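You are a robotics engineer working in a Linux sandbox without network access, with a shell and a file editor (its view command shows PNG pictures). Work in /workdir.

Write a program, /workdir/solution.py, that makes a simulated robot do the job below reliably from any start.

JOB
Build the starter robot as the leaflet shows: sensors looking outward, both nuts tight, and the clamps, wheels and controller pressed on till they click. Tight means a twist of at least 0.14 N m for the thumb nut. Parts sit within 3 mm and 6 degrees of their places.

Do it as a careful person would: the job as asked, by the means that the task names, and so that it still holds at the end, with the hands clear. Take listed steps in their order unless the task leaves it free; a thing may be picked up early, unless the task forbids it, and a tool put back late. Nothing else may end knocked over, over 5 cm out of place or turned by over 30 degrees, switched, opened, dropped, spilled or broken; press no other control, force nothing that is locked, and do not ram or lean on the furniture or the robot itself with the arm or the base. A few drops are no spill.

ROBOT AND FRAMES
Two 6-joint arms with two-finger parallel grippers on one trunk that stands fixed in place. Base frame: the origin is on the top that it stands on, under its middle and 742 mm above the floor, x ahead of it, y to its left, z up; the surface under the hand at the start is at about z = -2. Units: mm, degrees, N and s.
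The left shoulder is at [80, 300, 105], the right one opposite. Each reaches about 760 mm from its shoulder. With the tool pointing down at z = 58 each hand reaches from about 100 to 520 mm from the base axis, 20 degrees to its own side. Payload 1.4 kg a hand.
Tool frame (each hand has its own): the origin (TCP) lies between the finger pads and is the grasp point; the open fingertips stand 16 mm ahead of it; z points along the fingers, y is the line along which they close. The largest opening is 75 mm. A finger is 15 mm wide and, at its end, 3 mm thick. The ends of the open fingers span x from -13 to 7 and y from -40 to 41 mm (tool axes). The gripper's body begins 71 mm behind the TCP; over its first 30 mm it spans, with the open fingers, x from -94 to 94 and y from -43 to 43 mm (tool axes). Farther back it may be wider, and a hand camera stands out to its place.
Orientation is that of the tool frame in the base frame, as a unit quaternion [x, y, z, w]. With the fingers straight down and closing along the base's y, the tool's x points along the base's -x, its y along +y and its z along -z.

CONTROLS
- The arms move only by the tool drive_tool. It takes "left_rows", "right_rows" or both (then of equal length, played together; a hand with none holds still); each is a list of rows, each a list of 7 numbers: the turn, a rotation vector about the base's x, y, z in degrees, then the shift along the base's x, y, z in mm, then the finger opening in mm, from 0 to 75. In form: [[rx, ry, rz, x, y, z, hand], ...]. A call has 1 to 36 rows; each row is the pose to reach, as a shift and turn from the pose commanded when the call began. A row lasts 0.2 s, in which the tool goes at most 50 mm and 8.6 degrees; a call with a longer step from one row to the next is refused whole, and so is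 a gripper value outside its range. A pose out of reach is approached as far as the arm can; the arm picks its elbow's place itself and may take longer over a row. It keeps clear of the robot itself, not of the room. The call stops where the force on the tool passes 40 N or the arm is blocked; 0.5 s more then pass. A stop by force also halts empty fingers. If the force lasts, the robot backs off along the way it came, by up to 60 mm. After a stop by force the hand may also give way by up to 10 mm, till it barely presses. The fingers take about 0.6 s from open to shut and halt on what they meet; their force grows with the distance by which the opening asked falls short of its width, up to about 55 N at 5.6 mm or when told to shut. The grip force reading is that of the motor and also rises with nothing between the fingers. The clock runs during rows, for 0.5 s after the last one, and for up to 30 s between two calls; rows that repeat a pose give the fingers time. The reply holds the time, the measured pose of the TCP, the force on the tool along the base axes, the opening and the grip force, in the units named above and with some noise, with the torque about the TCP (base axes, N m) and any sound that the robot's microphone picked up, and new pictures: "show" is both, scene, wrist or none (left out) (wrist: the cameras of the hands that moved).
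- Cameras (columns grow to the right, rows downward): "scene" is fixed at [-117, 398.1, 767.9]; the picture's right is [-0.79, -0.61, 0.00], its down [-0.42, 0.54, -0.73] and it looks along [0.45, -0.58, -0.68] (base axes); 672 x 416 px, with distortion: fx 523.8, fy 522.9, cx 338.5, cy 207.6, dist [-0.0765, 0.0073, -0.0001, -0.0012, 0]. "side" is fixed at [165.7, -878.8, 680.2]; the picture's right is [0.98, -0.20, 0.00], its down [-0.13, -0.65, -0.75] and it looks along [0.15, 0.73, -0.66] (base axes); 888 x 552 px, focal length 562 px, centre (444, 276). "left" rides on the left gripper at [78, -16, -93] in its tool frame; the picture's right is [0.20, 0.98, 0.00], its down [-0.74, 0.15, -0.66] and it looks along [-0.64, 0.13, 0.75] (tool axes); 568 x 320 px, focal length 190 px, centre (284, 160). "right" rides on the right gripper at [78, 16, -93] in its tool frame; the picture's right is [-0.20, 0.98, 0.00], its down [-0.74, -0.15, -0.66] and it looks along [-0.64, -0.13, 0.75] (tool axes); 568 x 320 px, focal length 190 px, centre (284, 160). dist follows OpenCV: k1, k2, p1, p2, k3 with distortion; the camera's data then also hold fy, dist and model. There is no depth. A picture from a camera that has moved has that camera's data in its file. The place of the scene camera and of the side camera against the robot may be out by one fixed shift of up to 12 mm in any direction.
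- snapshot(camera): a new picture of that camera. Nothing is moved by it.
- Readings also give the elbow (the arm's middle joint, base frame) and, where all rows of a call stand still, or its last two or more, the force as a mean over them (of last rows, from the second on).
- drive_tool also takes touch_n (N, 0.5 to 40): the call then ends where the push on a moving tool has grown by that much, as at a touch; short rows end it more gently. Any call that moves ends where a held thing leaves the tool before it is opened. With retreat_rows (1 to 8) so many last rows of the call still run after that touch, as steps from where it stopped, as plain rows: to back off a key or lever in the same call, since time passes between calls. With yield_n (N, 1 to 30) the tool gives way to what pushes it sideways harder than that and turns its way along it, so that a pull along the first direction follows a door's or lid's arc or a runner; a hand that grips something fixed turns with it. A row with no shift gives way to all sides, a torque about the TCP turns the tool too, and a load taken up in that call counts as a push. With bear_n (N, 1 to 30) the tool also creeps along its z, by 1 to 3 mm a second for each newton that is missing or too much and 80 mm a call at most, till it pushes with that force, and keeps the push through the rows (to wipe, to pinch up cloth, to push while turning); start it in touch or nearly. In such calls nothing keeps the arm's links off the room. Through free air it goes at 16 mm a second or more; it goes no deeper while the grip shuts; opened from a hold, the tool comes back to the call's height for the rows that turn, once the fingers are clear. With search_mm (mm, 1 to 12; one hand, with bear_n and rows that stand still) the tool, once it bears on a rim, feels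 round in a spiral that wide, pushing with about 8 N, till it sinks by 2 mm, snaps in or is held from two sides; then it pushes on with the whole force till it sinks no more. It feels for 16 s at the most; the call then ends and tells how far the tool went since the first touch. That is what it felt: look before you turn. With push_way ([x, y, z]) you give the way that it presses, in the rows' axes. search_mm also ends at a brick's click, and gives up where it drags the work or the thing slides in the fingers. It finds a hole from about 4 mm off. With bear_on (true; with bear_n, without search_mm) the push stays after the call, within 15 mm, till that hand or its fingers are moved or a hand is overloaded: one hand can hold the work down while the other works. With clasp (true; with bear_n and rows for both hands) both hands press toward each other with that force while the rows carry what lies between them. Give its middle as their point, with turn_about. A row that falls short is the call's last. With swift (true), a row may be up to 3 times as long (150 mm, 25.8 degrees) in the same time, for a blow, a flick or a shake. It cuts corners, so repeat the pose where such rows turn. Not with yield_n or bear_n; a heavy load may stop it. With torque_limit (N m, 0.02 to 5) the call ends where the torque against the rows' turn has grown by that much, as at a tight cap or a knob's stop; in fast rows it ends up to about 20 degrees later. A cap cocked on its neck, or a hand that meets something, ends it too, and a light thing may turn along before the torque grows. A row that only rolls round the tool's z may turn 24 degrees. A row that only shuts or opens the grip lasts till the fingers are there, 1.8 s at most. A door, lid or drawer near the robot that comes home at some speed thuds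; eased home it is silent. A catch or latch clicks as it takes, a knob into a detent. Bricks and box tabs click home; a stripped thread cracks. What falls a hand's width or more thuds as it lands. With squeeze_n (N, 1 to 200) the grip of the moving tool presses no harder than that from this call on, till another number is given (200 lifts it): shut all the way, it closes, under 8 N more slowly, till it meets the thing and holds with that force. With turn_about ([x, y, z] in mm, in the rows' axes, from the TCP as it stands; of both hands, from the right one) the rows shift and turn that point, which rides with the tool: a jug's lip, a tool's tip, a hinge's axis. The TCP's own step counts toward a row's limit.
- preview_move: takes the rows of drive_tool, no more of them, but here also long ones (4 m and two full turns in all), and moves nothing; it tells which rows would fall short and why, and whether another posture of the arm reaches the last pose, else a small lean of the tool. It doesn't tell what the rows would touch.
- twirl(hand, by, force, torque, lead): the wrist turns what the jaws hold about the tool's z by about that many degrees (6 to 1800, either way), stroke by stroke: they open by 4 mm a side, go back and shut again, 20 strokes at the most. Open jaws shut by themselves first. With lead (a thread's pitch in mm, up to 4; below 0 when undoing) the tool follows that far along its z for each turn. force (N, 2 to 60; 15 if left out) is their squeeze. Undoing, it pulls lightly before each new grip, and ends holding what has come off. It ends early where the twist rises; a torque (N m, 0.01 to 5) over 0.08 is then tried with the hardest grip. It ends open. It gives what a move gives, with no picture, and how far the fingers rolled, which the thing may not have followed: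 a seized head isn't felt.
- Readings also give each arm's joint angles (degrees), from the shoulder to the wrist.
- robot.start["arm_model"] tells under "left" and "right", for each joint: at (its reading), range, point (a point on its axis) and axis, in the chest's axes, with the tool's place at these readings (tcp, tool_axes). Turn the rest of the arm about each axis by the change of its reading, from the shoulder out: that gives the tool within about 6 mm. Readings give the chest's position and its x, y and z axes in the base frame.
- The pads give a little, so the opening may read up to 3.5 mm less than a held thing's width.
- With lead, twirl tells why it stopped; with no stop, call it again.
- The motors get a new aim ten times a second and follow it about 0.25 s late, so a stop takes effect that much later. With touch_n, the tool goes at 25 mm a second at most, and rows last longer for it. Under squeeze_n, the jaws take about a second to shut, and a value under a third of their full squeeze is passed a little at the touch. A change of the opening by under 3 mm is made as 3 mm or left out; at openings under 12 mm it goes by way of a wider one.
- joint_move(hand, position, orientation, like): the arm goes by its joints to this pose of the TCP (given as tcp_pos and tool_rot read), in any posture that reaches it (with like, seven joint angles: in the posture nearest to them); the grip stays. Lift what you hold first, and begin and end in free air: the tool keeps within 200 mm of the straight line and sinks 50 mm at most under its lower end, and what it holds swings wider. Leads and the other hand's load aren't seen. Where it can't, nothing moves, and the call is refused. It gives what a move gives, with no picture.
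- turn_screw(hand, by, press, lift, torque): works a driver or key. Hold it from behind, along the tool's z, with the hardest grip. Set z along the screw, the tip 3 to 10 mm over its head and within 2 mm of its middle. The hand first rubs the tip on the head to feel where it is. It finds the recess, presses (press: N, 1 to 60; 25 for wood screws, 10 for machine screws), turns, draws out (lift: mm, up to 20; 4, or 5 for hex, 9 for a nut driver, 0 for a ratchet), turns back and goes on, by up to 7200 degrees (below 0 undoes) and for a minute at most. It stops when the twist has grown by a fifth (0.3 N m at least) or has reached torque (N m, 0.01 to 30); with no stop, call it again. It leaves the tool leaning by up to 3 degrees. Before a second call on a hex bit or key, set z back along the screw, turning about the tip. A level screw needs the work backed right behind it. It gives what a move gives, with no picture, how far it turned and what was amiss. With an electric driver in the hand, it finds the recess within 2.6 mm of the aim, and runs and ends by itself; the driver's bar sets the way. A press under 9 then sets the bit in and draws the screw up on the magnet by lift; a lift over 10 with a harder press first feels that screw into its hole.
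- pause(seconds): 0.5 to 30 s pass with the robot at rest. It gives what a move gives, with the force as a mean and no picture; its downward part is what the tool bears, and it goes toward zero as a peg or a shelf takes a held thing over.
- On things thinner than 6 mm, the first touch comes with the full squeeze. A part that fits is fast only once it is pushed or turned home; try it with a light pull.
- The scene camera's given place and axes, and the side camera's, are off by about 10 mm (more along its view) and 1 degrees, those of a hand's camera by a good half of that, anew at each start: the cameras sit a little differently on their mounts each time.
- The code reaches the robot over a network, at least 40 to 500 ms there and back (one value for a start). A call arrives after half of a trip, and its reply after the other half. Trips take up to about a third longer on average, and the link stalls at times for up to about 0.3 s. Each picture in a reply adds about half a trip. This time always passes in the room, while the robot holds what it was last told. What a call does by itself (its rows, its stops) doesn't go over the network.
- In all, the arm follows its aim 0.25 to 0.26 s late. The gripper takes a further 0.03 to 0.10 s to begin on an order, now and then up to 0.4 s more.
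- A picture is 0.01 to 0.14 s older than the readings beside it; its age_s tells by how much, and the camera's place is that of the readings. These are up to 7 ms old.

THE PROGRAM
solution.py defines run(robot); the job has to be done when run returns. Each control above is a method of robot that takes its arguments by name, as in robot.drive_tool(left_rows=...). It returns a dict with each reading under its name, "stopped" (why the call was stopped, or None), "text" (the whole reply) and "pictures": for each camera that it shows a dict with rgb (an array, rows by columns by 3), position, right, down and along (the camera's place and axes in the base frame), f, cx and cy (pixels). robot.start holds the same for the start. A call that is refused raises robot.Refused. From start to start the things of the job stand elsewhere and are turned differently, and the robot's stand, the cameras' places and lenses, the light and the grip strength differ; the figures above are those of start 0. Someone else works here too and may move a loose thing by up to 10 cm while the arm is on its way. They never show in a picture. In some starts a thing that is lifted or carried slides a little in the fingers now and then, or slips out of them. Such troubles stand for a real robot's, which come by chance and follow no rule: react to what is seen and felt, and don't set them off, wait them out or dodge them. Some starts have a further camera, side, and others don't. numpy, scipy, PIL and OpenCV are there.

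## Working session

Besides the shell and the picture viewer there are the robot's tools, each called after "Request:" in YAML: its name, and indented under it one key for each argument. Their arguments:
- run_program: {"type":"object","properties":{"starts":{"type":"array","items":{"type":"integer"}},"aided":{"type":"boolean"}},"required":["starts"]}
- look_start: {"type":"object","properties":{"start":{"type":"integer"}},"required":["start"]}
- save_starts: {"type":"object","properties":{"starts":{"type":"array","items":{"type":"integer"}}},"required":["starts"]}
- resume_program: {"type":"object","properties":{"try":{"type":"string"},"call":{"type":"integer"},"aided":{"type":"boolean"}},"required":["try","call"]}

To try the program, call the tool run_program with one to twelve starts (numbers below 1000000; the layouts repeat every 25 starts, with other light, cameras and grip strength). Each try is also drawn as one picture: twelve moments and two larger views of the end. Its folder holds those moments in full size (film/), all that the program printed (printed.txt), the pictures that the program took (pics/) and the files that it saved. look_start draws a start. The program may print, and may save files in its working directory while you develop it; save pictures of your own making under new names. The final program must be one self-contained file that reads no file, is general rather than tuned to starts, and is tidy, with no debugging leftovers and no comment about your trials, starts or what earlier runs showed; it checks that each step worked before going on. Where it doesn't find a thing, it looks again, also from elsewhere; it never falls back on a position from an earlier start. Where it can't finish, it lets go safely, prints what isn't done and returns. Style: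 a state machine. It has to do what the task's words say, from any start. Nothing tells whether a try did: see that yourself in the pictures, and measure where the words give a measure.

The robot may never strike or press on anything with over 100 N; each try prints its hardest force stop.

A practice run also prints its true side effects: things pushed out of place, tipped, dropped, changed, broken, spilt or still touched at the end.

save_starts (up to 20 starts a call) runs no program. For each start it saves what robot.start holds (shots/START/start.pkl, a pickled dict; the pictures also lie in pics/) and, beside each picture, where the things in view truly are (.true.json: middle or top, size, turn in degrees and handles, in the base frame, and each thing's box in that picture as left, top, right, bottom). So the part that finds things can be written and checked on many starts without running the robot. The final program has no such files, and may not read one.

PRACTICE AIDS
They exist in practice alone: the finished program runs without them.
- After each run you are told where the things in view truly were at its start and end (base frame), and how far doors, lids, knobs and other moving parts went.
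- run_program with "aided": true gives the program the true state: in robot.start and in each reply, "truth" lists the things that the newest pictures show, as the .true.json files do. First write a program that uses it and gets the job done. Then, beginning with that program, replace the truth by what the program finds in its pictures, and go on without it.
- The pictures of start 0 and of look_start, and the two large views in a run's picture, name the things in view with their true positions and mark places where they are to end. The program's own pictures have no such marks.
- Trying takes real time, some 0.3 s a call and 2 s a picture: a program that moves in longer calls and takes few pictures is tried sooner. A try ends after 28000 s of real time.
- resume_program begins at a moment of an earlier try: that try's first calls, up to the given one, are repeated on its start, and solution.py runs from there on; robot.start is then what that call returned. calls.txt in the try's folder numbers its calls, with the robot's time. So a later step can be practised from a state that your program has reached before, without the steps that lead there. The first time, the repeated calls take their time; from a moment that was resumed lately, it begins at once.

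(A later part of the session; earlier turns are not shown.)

Request:
run_program:
  starts: [11,6,19]
  aided: true

```text
start 11: the program ran to its end; ended at 772 s after 356 calls; force stops 0; side effects: sr nut is still touched; picture: runs/029_start11/film.png
truly, at the start (base frame, mm): robot chassis middle [286.0, 73.0, 16.0], turned -83.0 degrees; square motor middle [237.0, 164.0, -1.0], turned 104.0 degrees; square motor middle [274.0, -61.0, -1.0], turned 83.0 degrees; spacer middle [300.0, 151.0, 3.0], turned -128.0 degrees; spacer middle [162.0, -224.0, 3.0], turned -113.0 degrees; spacer middle [146.0, 41.0, 3.0], turned 160.0 degrees; spacer middle [383.0, -38.0, 3.0], turned 116.0 degrees; deck board middle [344.0, 268.0, 8.0], turned -95.0 degrees; yellow battery middle [404.0, 141.0, -1.0], turned -109.0 degrees; wall sensor middle [175.0, -146.0, 5.0], turned -10.0 degrees; wall sensor middle [182.0, -2.0, 5.0], turned 16.0 degrees; wall sensor middle [362.0, -333.0, 5.0], turned -63.0 degrees; motor clamp middle [464.0, -50.0, -2.0], turned -62.0 degrees; drive wheel middle [251.0, 298.0, 15.0], turned -77.0 degrees; thumb nut middle [479.0, -217.0, -1.0], turned -42.0 degrees; motor clamp middle [182.0, 142.0, -2.0], turned -122.0 degrees
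truly, at the end (base frame, mm): robot chassis middle [282.0, 49.0, 16.0], turned -89.0 degrees; square motor middle [237.0, 164.0, -1.0], turned 104.0 degrees; square motor middle [274.0, -61.0, -1.0], turned 83.0 degrees; spacer middle [330.0, 83.0, 15.0], turned -84.0 degrees; spacer middle [331.0, 17.0, 15.0], turned -175.0 degrees; spacer middle [288.0, 76.0, 15.0], turned -36.0 degrees; spacer middle [289.0, 24.0, 15.0], turned -88.0 degrees; deck board middle [309.0, 50.0, 32.0], turned -89.0 degrees; yellow battery middle [264.0, 50.0, 12.0], turned -89.0 degrees; wall sensor middle [237.0, 82.0, 18.0], turned -133.0 degrees; wall sensor middle [238.0, 18.0, 21.0], turned -44.0 degrees; wall sensor middle [227.0, 48.0, 17.0], turned -91.0 degrees; motor clamp middle [464.0, -50.0, -2.0], turned -62.0 degrees; drive wheel middle [251.0, 298.0, 15.0], turned -77.0 degrees; thumb nut middle [479.0, -217.0, -1.0], turned -42.0 degrees; motor clamp middle [182.0, 142.0, -2.0], turned -122.0 degrees
 0. ],
       [-0.5, -0.9,  0. ,  0. ],
       [ 0. ,  0. ,  1. ,  0. ],
       [ 0. ,  0. ,  0. ,  1. ]]), array([[-0.7,  0.7,  0. ,  0. ],
       [-0.7, -0.7,  0. ,  0. ],
       [ 0. ,  0. ,  1. ,  0. ],
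       [ 0. ,  0. ,  0. ,  1. ]]), array([[-0.5,  0.9,  0. ,  0. ],
       [-0.9, -0.5,  0. ,  0. ],
       [ 0. ,  0. ,  1. ,  0. ],
       [ 0. ,  0. ,  0. ,  1. ]]), array([[-0.3,  1. ,  0. ,  0. ],
       [-1. , -0.3,  0. ,  0. ],
       [ 0. ,  0. ,  1. ,  0. ],
       [ 0. ,  0. ,  0. ,  1. ]]), array([[-0.,  1.,  0.,  0.],
       [-1., -0.,  0.,  0.],
       [ 0.,  0.,  1.,  0.],
       [ 0.,  0.,  0.,  1.]]), array([[ 0.3,  1. ,  0. ,  0. ],
       [-1. ,  0.3,  0. ,  0. ],
       [ 0. ,  0. ,  1. ,  0. ],
       [ 0. ,  0. ,  0. ,  1. ]]), array([[ 0.5,  0.9,  0. ,  0. ],
       [-0.9,  0.5,  0. ,  0. ],
       [ 0. ,  0. ,  1. ,  0. ],
       [ 0. ,  0. ,  0. ,  1. ]]), array([[ 0.7,  0.7,  0. ,  0. ],
       [-0.7,  0.7,  0. ,  0. ],
       [ 0. ,  0. ,  1. ,  0. ],
       [ 0. ,  0. ,  0. ,  1. ]]), array([[ 0.9,  0.5,  0. ,  0. ],
       [-0.5,  0.9,  0. ,  0. ],
       [ 0. ,  0. ,  1. ,  0. ],
       [ 0. ,  0. ,  0. ,  1. ]]), array([[ 1. ,  0.3,  0. ,  0. ],
       [-0.3,  1. ,  0. ,  0. ],
       [ 0. ,  0. ,  1. ,  0. ],
       [ 0. ,  0. ,  0. ,  1. ]])], falls=[array([[ 1.,  0.,  0.,  0.],
       [ 0., -1., -0.,  0.],
       [ 0.,  0., -1.,  0.],
       [ 0.,  0.,  0.,  1.]]), array([[ 1.,  0.,  0.,  0.],
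       [ 0.,  0., -1.,  0.],
       [ 0.,  1.,  0.,  0.],
       [ 0.,  0.,  0.,  1.]])], leans={0: 0}), place=None, offset=array([[-1. , -0. ,  0. , -0.3],
       [-0. ,  1. , -0. ,  0.1],
       [-0. , -0. , -1. , 22.3],
       [ 0. ,  0. ,  0. ,  1. ]]), seat=None, belief=np.float64(1.7449088548406713), lead=0.3, home=False), Stance(station=<<run_path>.Station object at 0x7f5992086570>, arm=<<run_path>.Arm object at 0x7f59954f25d0>, grasp=Grasp(pinch=Pinch(frame=array([[ 1. ,  0. ,  0. ,  0. ],
       [ 0. ,  1. ,  0. ,  0. ],
       [ 0. ,  0. ,  1. , 12.5],
       [ 0. ,  0. ,  0. ,  1. ]]), width=22, cost=0.0, room=14.0, floor=2.6), tool=array([[-1. ,  0. ,  0. , -0. ],
       [ 0. ,  1. ,  0. ,  0. ],
       [-0. ,  0. , -1. , 22.5],
       [ 0. ,  0. ,  0. ,  1. ]])), twin=array([[ 0.9, -0.5,  0. ,  0. ],
       [ 0.5,  0.9,  0. ,  0. ],
       [ 0. ,  0. ,  1. ,  0. ],
       [ 0. ,  0. ,  0. ,  1. ]]), cost=np.float64(0.1976322822955245))) [('run', 2081), ('main', 2168), ('build', 1972), ('deliver', 2026), ('fit', 1904)]

start 6: the program ran to its end; ended at 927 s after 350 calls; force stops 1, the hardest at 58 N; side effects: sr nut is still touched; picture: runs/029_start6/film.png
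truly, at the start (base frame, mm): robot chassis middle [356.0, -81.0, 23.0], turned -176.0 degrees; square motor middle [185.0, 126.0, 7.0], turned 89.0 degrees; square motor middle [247.0, -67.0, 7.0], turned 85.0 degrees; spacer middle [246.0, 118.0, 11.0], turned 92.0 degrees; spacer middle [199.0, 45.0, 11.0], turned 84.0 degrees; spacer middle [174.0, -144.0, 11.0], turned -146.0 degrees; spacer middle [288.0, -196.0, 11.0], turned -117.0 degrees; deck board middle [380.0, 259.0, 16.0], turned -69.0 degrees; yellow battery middle [389.0, 391.0, 6.0], turned 124.0 degrees; wall sensor middle [284.0, -347.0, 13.0], turned -100.0 degrees; wall sensor middle [457.0, -126.0, 13.0], turned -122.0 degrees; wall sensor middle [438.0, -255.0, 13.0], turned -1.0 degrees; motor clamp middle [231.0, 165.0, 6.0], turned 33.0 degrees; drive wheel middle [144.0, 217.0, 22.0], turned -123.0 degrees; thumb nut middle [301.0, 73.0, 6.0], turned 111.0 degrees; motor clamp middle [421.0, 17.0, 6.0], turned 18.0 degrees
truly, at the end (base frame, mm): robot chassis middle [350.0, -91.0, 23.0], turned 165.0 degrees; square motor middle [185.0, 126.0, 7.0], turned 89.0 degrees; square motor middle [247.0, -67.0, 7.0], turned 85.0 degrees; spacer middle [306.0, -129.0, 23.0], turned -78.0 degrees; spacer middle [323.0, -90.0, 23.0], turned -77.0 degrees; spacer middle [370.0, -146.0, 23.0], turned 119.0 degrees; spacer middle [374.0, -104.0, 23.0], turned -157.0 degrees; deck board middle [344.0, -117.0, 40.0], turned 165.0 degrees; yellow battery middle [355.0, -74.0, 18.0], turned 165.0 degrees; wall sensor middle [329.0, -39.0, 25.0], turned -150.0 degrees; wall sensor middle [394.0, -57.0, 25.0], turned 121.0 degrees; wall sensor middle [364.0, -38.0, 26.0], turned 165.0 degrees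; motor clamp middle [231.0, 165.0, 6.0], turned 33.0 degrees; drive wheel middle [144.0, 217.0, 22.0], turned -123.0 degrees; thumb nut middle [368.0, -144.0, 55.0], turned 87.0 degrees; drive wheel middle [129.0, -192.0, 22.0], turned -101.0 degrees
  0.5,  0. ,  0. ],
       [-0.5, -0.9,  0. ,  0. ],
       [ 0. ,  0. ,  1. ,  0. ],
       [ 0. ,  0. ,  0. ,  1. ]]), array([[-0.7,  0.7,  0. ,  0. ],
       [-0.7, -0.7,  0. ,  0. ],
       [ 0. ,  0. ,  1. ,  0. ],
       [ 0. ,  0. ,  0. ,  1. ]]), array([[-0.5,  0.9,  0. ,  0. ],
       [-0.9, -0.5,  0. ,  0. ],
       [ 0. ,  0. ,  1. ,  0. ],
       [ 0. ,  0. ,  0. ,  1. ]]), array([[-0.3,  1. ,  0. ,  0. ],
       [-1. , -0.3,  0. ,  0. ],
       [ 0. ,  0. ,  1. ,  0. ],
       [ 0. ,  0. ,  0. ,  1. ]]), array([[-0.,  1.,  0.,  0.],
       [-1., -0.,  0.,  0.],
       [ 0.,  0.,  1.,  0.],
       [ 0.,  0.,  0.,  1.]]), array([[ 0.3,  1. ,  0. ,  0. ],
       [-1. ,  0.3,  0. ,  0. ],
       [ 0. ,  0. ,  1. ,  0. ],
       [ 0. ,  0. ,  0. ,  1. ]]), array([[ 0.5,  0.9,  0. ,  0. ],
       [-0.9,  0.5,  0. ,  0. ],
       [ 0. ,  0. ,  1. ,  0. ],
       [ 0. ,  0. ,  0. ,  1. ]]), array([[ 0.7,  0.7,  0. ,  0. ],
       [-0.7,  0.7,  0. ,  0. ],
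       [ 0. ,  0. ,  1. ,  0. ],
       [ 0. ,  0. ,  0. ,  1. ]]), array([[ 0.9,  0.5,  0. ,  0. ],
       [-0.5,  0.9,  0. ,  0. ],
       [ 0. ,  0. ,  1. ,  0. ],
       [ 0. ,  0. ,  0. ,  1. ]]), array([[ 1. ,  0.3,  0. ,  0. ],
       [-0.3,  1. ,  0. ,  0. ],
       [ 0. ,  0. ,  1. ,  0. ],
       [ 0. ,  0. ,  0. ,  1. ]])], falls=[array([[ 1.,  0.,  0.,  0.],
       [ 0., -1., -0.,  0.],
       [ 0.,  0., -1.,  0.],
       [ 0.,  0.,  0.,  1.]]), array([[ 1.,  0.,  0.,  0.],
       [ 0.,  0., -1.,  0.],
       [ 0.,  1.,  0.,  0.],
       [ 0.,  0.,  0.,  1.]])], leans={0: 0}), place=None, offset=array([[-1. , -0. , -0. ,  0.5],
       [-0. ,  1. ,  0. , -0.9],
       [ 0. ,  0. , -1. , 22. ],
       [ 0. ,  0. ,  0. ,  1. ]]), seat=None, belief=np.float64(2.3), lead=0.3, home=False), Stance(station=<<run_path>.Station object at 0x7f7b02061650>, arm=<<run_path>.Arm object at 0x7f7b048f25d0>, grasp=Grasp(pinch=Pinch(frame=array([[ 1. ,  0. ,  0. ,  0. ],
       [ 0. ,  1. ,  0. ,  0. ],
       [ 0. ,  0. ,  1. , 12.5],
       [ 0. ,  0. ,  0. ,  1. ]]), width=22, cost=0.0, room=14.0, floor=2.6), tool=array([[-1. ,  0. ,  0. , -0. ],
       [ 0. ,  1. ,  0. ,  0. ],
       [-0. ,  0. , -1. , 22.5],
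       [ 0. ,  0. ,  0. ,  1. ]])), twin=array([[-0.5, -0.9,  0. ,  0. ],
       [ 0.9, -0.5,  0. ,  0. ],
       [ 0. ,  0. ,  1. ,  0. ],
       [ 0. ,  0. ,  0. ,  1. ]]), cost=np.float64(0.002743020395900908))) [('run', 2081), ('main', 2168), ('build', 1972), ('deliver', 2026), ('fit', 1904)]

start 19: the program ran to its end; ended at 491 s after 215 calls; force stops 2, the hardest at 65 N; side effects: none; picture: runs/029_start19/film.png
truly, at the start (base frame, mm): robot chassis middle [309.0, 26.0, 17.0], turned 1.0 degrees; square motor middle [175.0, 63.0, 1.0], turned 77.0 degrees; square motor middle [391.0, -88.0, 1.0], turned 118.0 degrees; spacer middle [398.0, 91.0, 5.0], turned 81.0 degrees; spacer middle [471.0, -2.0, 5.0], turned 92.0 degrees; spacer middle [385.0, 289.0, 5.0], turned -94.0 degrees; spacer middle [237.0, 131.0, 5.0], turned 45.0 degrees; deck board middle [475.0, 257.0, 10.0], turned -101.0 degrees; yellow battery middle [335.0, 340.0, 0.0], turned -101.0 degrees; wall sensor middle [443.0, -148.0, 7.0], turned -36.0 degrees; wall sensor middle [509.0, -208.0, 7.0], turned 47.0 degrees; wall sensor middle [288.0, -267.0, 7.0], turned -152.0 degrees; motor clamp middle [386.0, 199.0, 0.0], turned -54.0 degrees; drive wheel middle [313.0, 220.0, 16.0], turned -73.0 degrees; thumb nut middle [405.0, 22.0, 0.0], turned 34.0 degrees; motor clamp middle [484.0, 155.0, 0.0], turned 35.0 degrees
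truly, at the end (base frame, mm): robot chassis middle [268.0, 79.0, 25.0], turned 30.0 degrees; square motor middle [175.0, 63.0, 1.0], turned 77.0 degrees; square motor middle [391.0, -88.0, 1.0], turned 118.0 degrees; spacer middle [398.0, 91.0, 5.0], turned 81.0 degrees; spacer middle [471.0, -2.0, 5.0], turned 92.0 degrees; spacer middle [385.0, 289.0, 5.0], turned -94.0 degrees; spacer middle [237.0, 131.0, 5.0], turned 45.0 degrees; deck board middle [475.0, 257.0, 10.0], turned -101.0 degrees; yellow battery middle [277.0, 65.0, 17.0], turned -150.0 degrees; wall sensor middle [261.0, 24.0, 19.0], turned -14.0 degrees; wall sensor middle [297.0, 31.0, 18.0], turned 31.0 degrees; wall sensor middle [318.0, 57.0, 22.0], turned 75.0 degrees; motor clamp middle [386.0, 199.0, 0.0], turned -54.0 degrees; drive wheel middle [313.0, 220.0, 16.0], turned -73.0 degrees; thumb nut middle [405.0, 22.0, 0.0], turned 34.0 degrees; motor clamp middle [484.0, 155.0, 0.0], turned 35.0 degrees
home 3 calls 215 last the chassis is not where it was
```

```bash
cd /workdir && cat dev/rec.py && cat dev/aid.py && cat exp/b2.py exp/b3.py && wc -l src/*.py
```

```text
import pickle, time, traceback
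class Rec:
    def __init__(s, robot):
        s.r=robot; s.start=robot.start
        for h in ('left','right'):
            if h not in s.start['pictures']: s.start['pictures'][h]=robot.snapshot(camera=h)['pictures'][h]
        s.Refused=robot.Refused; s.log=[]; s.keep('start',{},robot.start)
    def keep(s,name,args,r):
        d={k:v for k,v in r.items() if k!='pictures'}
        d['pictures']={c:{k:v for k,v in p.items() if k!='rgb'} for c,p in r.get('pictures',{}).items()}
        s.log.append((name,args,d))
    def __getattr__(s,name):
        def f(**a):
            try: r=getattr(s.r,name)(**a)
            except s.Refused as e:
                s.log.append((name,a,{'refused':str(e)})); raise
            s.keep(name,a,r); return r
        return f
def run(robot):
    global REC
    REC=Rec(robot)
    try: main(REC)
    except Exception as e: print("CRASH",repr(e),[(f.name,f.lineno) for f in traceback.extract_tb(e.__traceback__)][-5:])
    finally: pickle.dump(REC.log,open('log.pkl','wb'))
np.set_printoptions(precision=1,suppress=True,linewidth=200)
TRUE={'robot chassis':('chassis',0),'motor clamp':('clamp',180),'wall sensor':('sensor',0),'drive wheel':('wheel',197),'spacer':('spacer',0),'thumb nut':('nut',0),'yellow battery':('battery',0),'deck board':('deck',0),'square motor':('motor',0)}
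def note(**k): REC.log[-1][2].setdefault('notes',{}).update(k)
def N(): return len(REC.log)-1
_look=Watcher.look
def look(self,arm,reply,*wanted):
    s=_look(self,arm,reply,*wanted)
    note(**{'look':(arm.hand,arm.gap,arm.mount,[(t.kind.name,inv(arm.camera)@self.pose(t),s.get(t)) for t in self.things])})
    return s
Watcher.look=look
def from_truth(w,robot):
    for t in robot.start['truth']:
        if t['name'] in TRUE:
            n,y=TRUE[t['name']]; k=KINDS[n]
            th=w.add(k,SAME,shift(*t['centre'][:2])@turn(z=t['yaw']+y)@shift(*-k.solid.middle[:2]),(1,1,12 if n=='wheel' else 2))
            if n=='chassis': w.chassis=th
    for arm in w.arms:
        w.find_mount(arm,[(Picture(robot.start['pictures'][arm.hand]),arm.gap,arm.camera[2,:3])])
def extra(reply):
    return ' | '.join(l for l in reply['text'].split('\n') if not re.match(r'clock|left_|right_|chest|\w+ joints allow|truth|pictures|stops so far',l))[:260]
NAMES={k:v[0] for k,v in TRUE.items()}
_scan=Surveyor.scan
def scan(self,arm,reply):
    _scan(self,arm,reply)
    note(**{'look':(arm.hand,arm.gap,arm.mount,[(t.kind.name,inv(arm.camera)@self.pose(t),None) for t in self.things])})
Surveyor.scan=scan
def report(w):
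    T=[e[2]['truth'] for e in REC.log if 'truth' in e[2]]; out=[]
    for t in (T[-1] if T else []):
        if t['name'] not in NAMES: continue
        e=min([(length(w.middle(th)[:2]-t['centre'][:2])) for th in w.all_of(KINDS[NAMES[t['name']]])],default=999)
        out.append(f"{e:.0f}" if e<12 else f"{NAMES[t['name']]}{t['centre'][:2]}:{e:.0f}")
    print('err',*out,'| lack',[k.name for k in w.lacking([k for k in KINDS.values() if k.colours])],'unsure',[(t.kind.name,w.middle(t)[:2].round().tolist()) for t in w.things if w.loose(t) and not t.sure],'table',round(w.world.table,1))


LOG=open('dbg.txt','w') if __name__!='solution' and 'newlog' not in globals() else None
def log(*a):
    if a[0]: print(N(),*a,file=LOG,flush=True)
def tilts(sts): return [round(np.arcsin((s.station.pose@s.twin@s.grasp.tool)[2,0])/RAD) for s in sts if hasattr(s.station,'pose')]
_take=Room.take_in
def take_in(self,reply):
    if N() and extra(reply): log('   >',extra(reply))
    return _take(self,reply)
Room.take_in=take_in
def snapshot(w):
    idx=lambda x,xs:next((i for i,y in enumerate(xs) if y is x),None)
    return dict(state=w.world.state,cov=w.world.cov,unseen=w.unseen,upset=[k.name for k in w.upset],
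      things=[(t.kind.name,t.place,t.offset,idx(t.offset,t.kind.rests),idx(t.seat,SEATS),t.belief,t.lead,t.home,t in w.things,idx(w.holder(t),w.arms)) for t in w.things+[f for f in w.fitted if f not in w.things]],
      arms=[(a.mount,a.command,a.opening,a.first_hold,a.held and idx(a.grasp,a.held.kind.grasps)) for a in w.arms])
def save(w):
    pickle.dump(snapshot(w),open(f'state_{N()}.pkl','wb')); note(world=(w.world.state,None,[(t.kind.name,t.place,t.offset) for t in w.things]))
def restore(w,s):
    w.world.state,w.world.cov,w.unseen,w.upset=s['state'],s['cov'],s['unseen'],{KINDS[k] for k in s['upset']}
    w.things=[]
    for k,p,o,r,se,b,l,h,known,arm in s['things']:
        t=Thing(KINDS[k],p,o if r is None else KINDS[k].rests[r],None if se is None else SEATS[se],b,l,h)
        if known: w.things.append(t)
        if t.seat: w.fitted.append(t)
        if t.seat and h: t.offset=t.seat.pose
        if arm is not None: w.arms[arm].held=t
    w.leaflet=w.all_of(KINDS['leaflet'])[0]; w.views*=6
    for a,v in zip(w.arms,s['arms']):
        a.mount,a.command,a.opening,a.first_hold,g=v
        if a.held: a.grasp=a.held.kind.grasps[g]
STATE=None
def where(e): return [(f.name,f.lineno) for f in traceback.extract_tb(e.__traceback__)][1:5]
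def truth(w,thing,stance=None):
    seat=stance.station.seat if stance else thing.seat
    T=next((e[2]['truth'] for e in REC.log[::-1] if 'truth' in e[2]),[]); c=[t for t in T if t['name']=='robot chassis']
    if not c: return ''
    c=c[0]; C=inv(shift(*c['centre'])@turn(z=c['yaw'])@shift(z=-24.5)); want=carry(seat.pose,seat.kind.solid.middle)
    o=[(carry(C,t['centre'])-want,t['tilt']) for t in T if NAMES.get(t['name'],t['name'].split()[-1])==thing.kind.name or thing.kind.name in t['name']]
    o=min(o,key=lambda e:length(e[0]),default=None)
    return f"T{c['centre']}{c['yaw']:.0f}/{c['tilt']} ".replace('.0','')+(f"{o[0].round().astype(int)}/{o[1]}" if o and length(o[0])<60 else '-')


class Stop(Exception):
    def __init__(s,w,*a): save(w)


def main(robot):
    w=Builder(robot)
    if STATE: restore(w,STATE)
    w.build(w.choose if STATE else w.orient)
    print('home',sum(t.home for t in w.fitted),'calls',N(),'last',w.trouble if w.setbacks else '')
SEATS[:]=[s for s in SEATS if s.kind.name not in ('motor','clamp','wheel')]
   161 src/a_geometry.py
   125 src/b_solids.py
    71 src/c_shapes.py
   186 src/d_picture.py
    83 src/e_world.py
   132 src/f_kit.py
   127 src/g_arms.py
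   179 src/h_room.py
    91 src/i_eyes.py
    44 src/ia_leaflet.py
   132 src/ia_spotting.py
   203 src/ib_survey.py
   189 src/j_plans.py
   198 src/k_skills.py
    34 src/l_fastening.py
   102 src/m_builder.py
  2057 total
```

```bash
cd /workdir && cat src/f_kit.py src/g_arms.py
```

```text
# ------------------------------------------------------------------ the kit: how its parts lie, are held and go together

PAD = 10.0


@dataclass(eq=False)
class Pinch:
    """Where the pads take a part: they close along the frame's y from so much room, and their tips keep over the floor."""
    frame: np.ndarray
    width: float
    cost: float = 0.0
    room: float = 14.0
    floor: float = 2.6

    @property
    def gap(self):
        return self.width + self.room


@dataclass(eq=False)
class Grasp:
    """A pinch and the tool's pose for it, in the part's frame."""
    pinch: Pinch
    tool: np.ndarray


@dataclass(eq=False)
class Kind:
    name: str
    count: int
    solid: Solid
    colours: list = field(default_factory=list)
    pinches: list = field(default_factory=list)
    twins: list = field(default_factory=lambda: [SAME])
    falls: list = field(default_factory=list)
    leans: dict = field(default_factory=lambda: {0: 0})

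    def __post_init__(self):
        self.skeleton = self.solid.skeleton(3 if self.solid.radius < 100 else self.solid.radius / 12)
        self.rests = [SAME] + [shift(*-carry(fall, self.solid.middle)[:2], -carry(fall, self.solid.corners)[:, 2].min()) @ fall
                               for fall in self.falls]
        self.grasps = [Grasp(pinch, pinch.frame @ turn(z=flip) @ turn(y=tilt) @ DOWN @ shift(z=-PAD))
                       for pinch in self.pinches for flip in (0, 180) for tilt in np.arange(-180, 180, 11.25)]

    def stands(self):
        """The rests in which the part may be put down, each with the leans from which it tips back into it."""
        return [(self.rests[index], np.arange(-lean, lean + 1, 11.25)) for index, lean in self.leans.items()]

    def turned(self, pose):
        """By how many degrees a pose in the part's frame differs from the nearest of its twins."""
        return np.arccos(min(max(np.trace(pose @ twin) for twin in self.twins) / 2 - 1, 1)) / RAD

    def period(self, rest):
        """The turn on the table after which a part that rests like this looks the same."""
        return 360 / sum((rest @ twin @ inv(rest))[2, 2] > 0.999 for twin in self.twins)


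@dataclass(eq=False)
class Seat:
    """A part's pose on the chassis, and how far out of it, along way, it may land on rims and begins to bind."""
    kind: Kind
    pose: np.ndarray
    rims: tuple
    snug: float = 0.0
    hold: str = ""
    way: tuple = (0, 0, 1)
    wall: tuple = (0, 0, 0)

    @property
    def entry(self):
        return self.rims[0]

    @property
    def short(self):
        """How far short of its seat the part is brought, if it is made fast in a step of its own."""
        return self.snug * (self.hold in ("hooks", "shaft", "thread"))


@dataclass(eq=False)
class Thing:
    """A thing rides at offset on a place of the world, or in the tool of the arm that holds it."""
    kind: Kind
    place: np.ndarray
    offset: np.ndarray
    seat: Seat = None
    belief: float = 0.0
    lead: float = 0.0
    home: bool = False

    @property
    def sure(self):
        """Whether enough views agree that it is there, and on the way it lies."""
        return self.belief >= 1.5 and self.lead >= 0.2


def spins(axis, count, height=0.0):
    return [shift(z=height) @ turn(**{axis: 360 * index / count}) @ shift(z=-height) for index in range(count)]


ACROSS = turn(z=90)
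KINDS = {kind.name: kind for kind in (
    Kind("chassis", 1, CHASSIS, [BLUE], [Pinch(shift(0, POSTS[0][1], PLATE + 23) @ ACROSS, 56.5)]),
    Kind("motor", 2, MOTOR, [BRASS, BRONZE], [Pinch(shift(0, 0, 14.5), 16)], spins("x", 4, 8)),
    Kind("clamp", 2, CLAMP, [ORANGE], [Pinch(shift(-4, 0, 6.9) @ turn(y=-90), 23), Pinch(shift(-10.4, 0, 6.9) @ turn(y=-90) @ ACROSS, 13.8)],
         spins("x", 2, 6.9), [turn(y=90), turn(y=-90), turn(x=90)],
         {0: 0, 1: 22.5}),
    Kind("wheel", 2, WHEEL, [BLACK], [Pinch(shift(z=24), 40), Pinch(shift(z=38) @ ACROSS, 12, 30)], spins("x", 24, 24), [SAME, turn(y=90), turn(y=-90)], {1: 0}),
    Kind("battery", 1, BATTERY, [YELLOW], [Pinch(shift(z=12), 22), Pinch(shift(z=12) @ ACROSS, 44, 10)], spins("z", 2), [turn(x=90), turn(x=180)]),
    Kind("sensor", 3, SENSOR, [BLACK, GREEN, RED], [Pinch(shift(z=20) @ ACROSS, 18)], falls=[turn(x=-93), turn(x=70), turn(y=90), turn(y=-90)]),
    Kind("spacer", 4, SPACER, [CREAM], [Pinch(shift(z=21), 12)], spins("z", 24), [turn(x=90)]),
    Kind("deck", 1, DECK, [JADE], [Pinch(shift(z=21.5) @ ACROSS, 21)], falls=[SAME], leans={1: 0}),
    Kind("nut", 2, NUT, [BRASS], [Pinch(shift(z=12.5), 22)], spins("z", 24), [turn(x=180), turn(x=90)]),
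    Kind("controller", 1, CONTROLLER, [NAVY], [Pinch(shift(0, -3, 15.8) @ ACROSS, 13.6)], falls=[turn(y=180), turn(y=110), turn(y=-110)]),
    Kind("strip", 1, STRIP, [WHITE], twins=spins("z", 2)),
    Kind("wheel stand", 2, WHEEL_STAND), Kind("deck stand", 1, DECK_STAND), Kind("leaflet", 1, LEAFLET))}

SIDES = ((1, SAME), (-1, turn(z=180)))
ON_PLATE = shift(z=PLATE)
SEATS = [
    *[Seat(KINDS["motor"], ON_PLATE @ shift(24 * side, AXLE) @ facing, (9.5, 6.8, 5), 2.8, wall=(-side, 0, 0)) for side, facing in SIDES],
    *[Seat(KINDS["clamp"], ON_PLATE @ shift(24 * side, AXLE, 9.6) @ turn(y=90) @ shift(z=-6.9), (16, 6.8), 4, "hooks") for side, _ in SIDES],
    *[Seat(KINDS["wheel"], ON_PLATE @ shift(53 * side, AXLE, -16) @ facing, (10,), 3, "shaft", (side, 0, 0)) for side, facing in SIDES],
    Seat(KINDS["battery"], ON_PLATE @ shift(0, -17.5, 1.4), (3,)),
    *[Seat(KINDS["sensor"], ON_PLATE @ slot, (7.9,), 5) for slot in SLOTS],
    *[Seat(KINDS["spacer"], ON_PLATE @ shift(x, y), (37 if y > AXLE else 30.7,)) for x, y in POSTS],
    Seat(KINDS["deck"], ON_PLATE @ shift(0, AXLE, 12), (13, 7)),
    *[Seat(KINDS["nut"], ON_PLATE @ shift(x, y, 26), (11,), 10, "thread") for x, y in POSTS[2:]],
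    Seat(KINDS["controller"], ON_PLATE @ shift(0, AXLE, 26.6), (7,), 3, "click")]
AXLE_ENDS = Kind("axle", 0, MOTOR, pinches=[Pinch(shift(10, 0, 16.2) @ ACROSS, 56, room=8, floor=PLATE + 10.2)])
FINGERTIPS = Kind("top of a part", 0, MOTOR, pinches=[Pinch(shift(z=9), 0, room=0)], twins=spins("z", 12))


# ------------------------------------------------------------------ moving one arm

READING_SIGNS = {"left": np.array([-1, 1, 1, 1, -1, -1]), "right": np.ones(6)}
STIFFNESS = np.array([100.0, 100, 100, 10, 10, 10])
STICKING = np.array([1.3, 1.3, 1.3, 3, 3, 3])
WIDE = 75.0


class Trouble(Exception):
    """A step did not work out."""


class Lost(Trouble):
    """A thing is not where it was thought to be."""

    def __init__(self, thing):
        super().__init__(f"the {thing.kind.name} is not where it was")
        self.thing = thing


class Arm:
    """One arm with its readings, its camera and what it holds. Poses given to it are true ones."""

    def __init__(self, hand, world, call):
        self.hand, self.world, self.call = hand, world, call
        self.joints = self.command = self.held = self.grasp = self.first_hold = None
        self.gap = self.opening = WIDE
        self.force, self.torque, self.free_lag = np.zeros(3), np.zeros(3), np.zeros(6)
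        self.mount, self.busy = MOUNTS[hand], False

    def read(self, reply):
        angles = np.array(reply[self.hand + "_joint angles"])[[0, 1, 3, 4, 5, 6]] - (0, 0, 0, 0, 90, 0)
        pose = shift(*reply[self.hand + "_tcp_pos"])
        pose[:3, :3] = Rotation.from_quat(reply[self.hand + "_tool_rot"]).as_matrix()
        pose[:3, :3] = between(forward(self.hand, angles * READING_SIGNS[self.hand]), pose, 0.4)[:3, :3]
        joints = inverse(self.hand, pose)
        if self.joints is not None and np.abs(joints - self.joints).max() > 0.3:
            self.world.travel(self.hand, np.abs(joints - self.joints).max())
        self.joints, self.gap = joints, reply[self.hand + "_finger_gap"]
        self.force = np.array(reply.get(self.hand + "_mean force", reply[self.hand + "_force"]))
        self.torque = np.array(reply[self.hand + "_torque"])

    @property
    def tool(self):
        return self.world.tool(self.hand, self.joints)

    @property
    def camera(self):
        return self.tool @ self.mount

    def joints_for(self, pose):
        return self.world.joints(self.hand, pose)

    @property
    def lag(self):
        """By how much the soft joints trail their command."""
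        return np.zeros(6) if self.command is None else self.command - self.joints

    def send(self, commands, opening=None, show=None, **options):
        """One row for each commanded posture. An unknown command is first set to where the arm is."""
        if opening is not None:
            self.opening = float(np.clip(opening, 0, WIDE))
        if self.command is None:
            self.command = np.clip(self.joints, LOWEST + 1, HIGHEST - 1)
            pose = forward(self.hand, self.command)
            self.call("joint_move", hand=self.hand, position=pose[:3, 3].tolist(),
                      orientation=Rotation.from_matrix(pose[:3, :3]).as_quat().tolist())
        commands = np.clip(commands, LOWEST + 0.3, HIGHEST - 0.3)
        for first in range(0, len(commands), 36):
            start, part = forward(self.hand, self.command), commands[first:first + 36]
            rows = [np.r_[apart(start, forward(self.hand, joints)), self.opening].tolist() for joints in part]
            if show and first + 36 >= len(commands):
                options["show"] = show
            self.command = None
            reply = self.call("drive_tool", **{self.hand + "_rows": rows}, **options)
            if reply["stopped"] or "out of reach" in reply["text"]:
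                self.command = self.joints if "now the measured one" in reply["text"] else None
                break
            self.command = part[-1]
        return reply

    def play(self, postures, opening=None, **options):
        """Goes through the postures, leading the joints by as much as they trail now."""
        return self.send(np.add(postures, self.lag), opening, **options)

    def ease(self, lag, **options):
        """Takes back the push that has built up since the joints trailed by lag."""
        return self.send(postures_between(self.hand, self.joints + self.lag, self.joints + lag, 8), **options)

    def posture(self, pose):
        """The joints for a pose; where the arm's reach ends, the tool leans outward instead of falling short."""
        outward = np.r_[unit(np.cross(pose[:3, 3] - BASE[self.hand], (0, 0, 1))), 0, 0, 0]
        for lean in range(30):
            joints = self.joints_for(moved(pose, lean * outward))
            if joints[2] > LOWEST[2] + 3 and joints[3] < HIGHEST[3] - 2:
                break
        return joints

    def line(self, goal, pace=20.0):
        """The postures on the straight way to goal, pace mm apart at most."""
        start = self.tool
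        step = to_step(inv(start) @ goal)
        count = int(max(length(step[:3]) / min(8, pace / 2), length(step[3:]) / pace)) + 1
        return [self.posture(between(start, goal, (index + 1) / count)) for index in range(count)]

    def move(self, goal, pace=20.0, **options):
        """Goes straight to the goal, with no more lead than the joints need in free air."""
        postures, lag = self.line(goal, pace), np.clip(self.lag, self.free_lag - STICKING, self.free_lag + STICKING)
        return self.send(np.add(postures + postures[-1:] * ("show" in options), lag), **options)

    def settle(self, goal, tolerance=1.0):
        """Creeps up to the goal, again and again while the sticking joints leave the tool short of it."""
        for _ in range(4):
            if length(apart(self.tool, goal)[3:]) > tolerance:
                self.move(goal, 3)

    def grip(self, opening, **options):
        return self.play([self.joints], opening, **options)

    def strain(self, joints, force, moment=(0, 0, 0)):
        """By how much to lead the soft joints so that the fingertips put on this force (N) and moment (N mm)."""
        frames = joint_frames(self.hand, joints)
        tip = carry(frames[-1], (0, 0, 16))
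        torques = np.array([(np.cross(tip - frame[:3, 3], force) + moment) @ frame[:3, axis] for frame, axis in zip(frames, AXES)])
        return torques / 1000 / STIFFNESS / RAD
```

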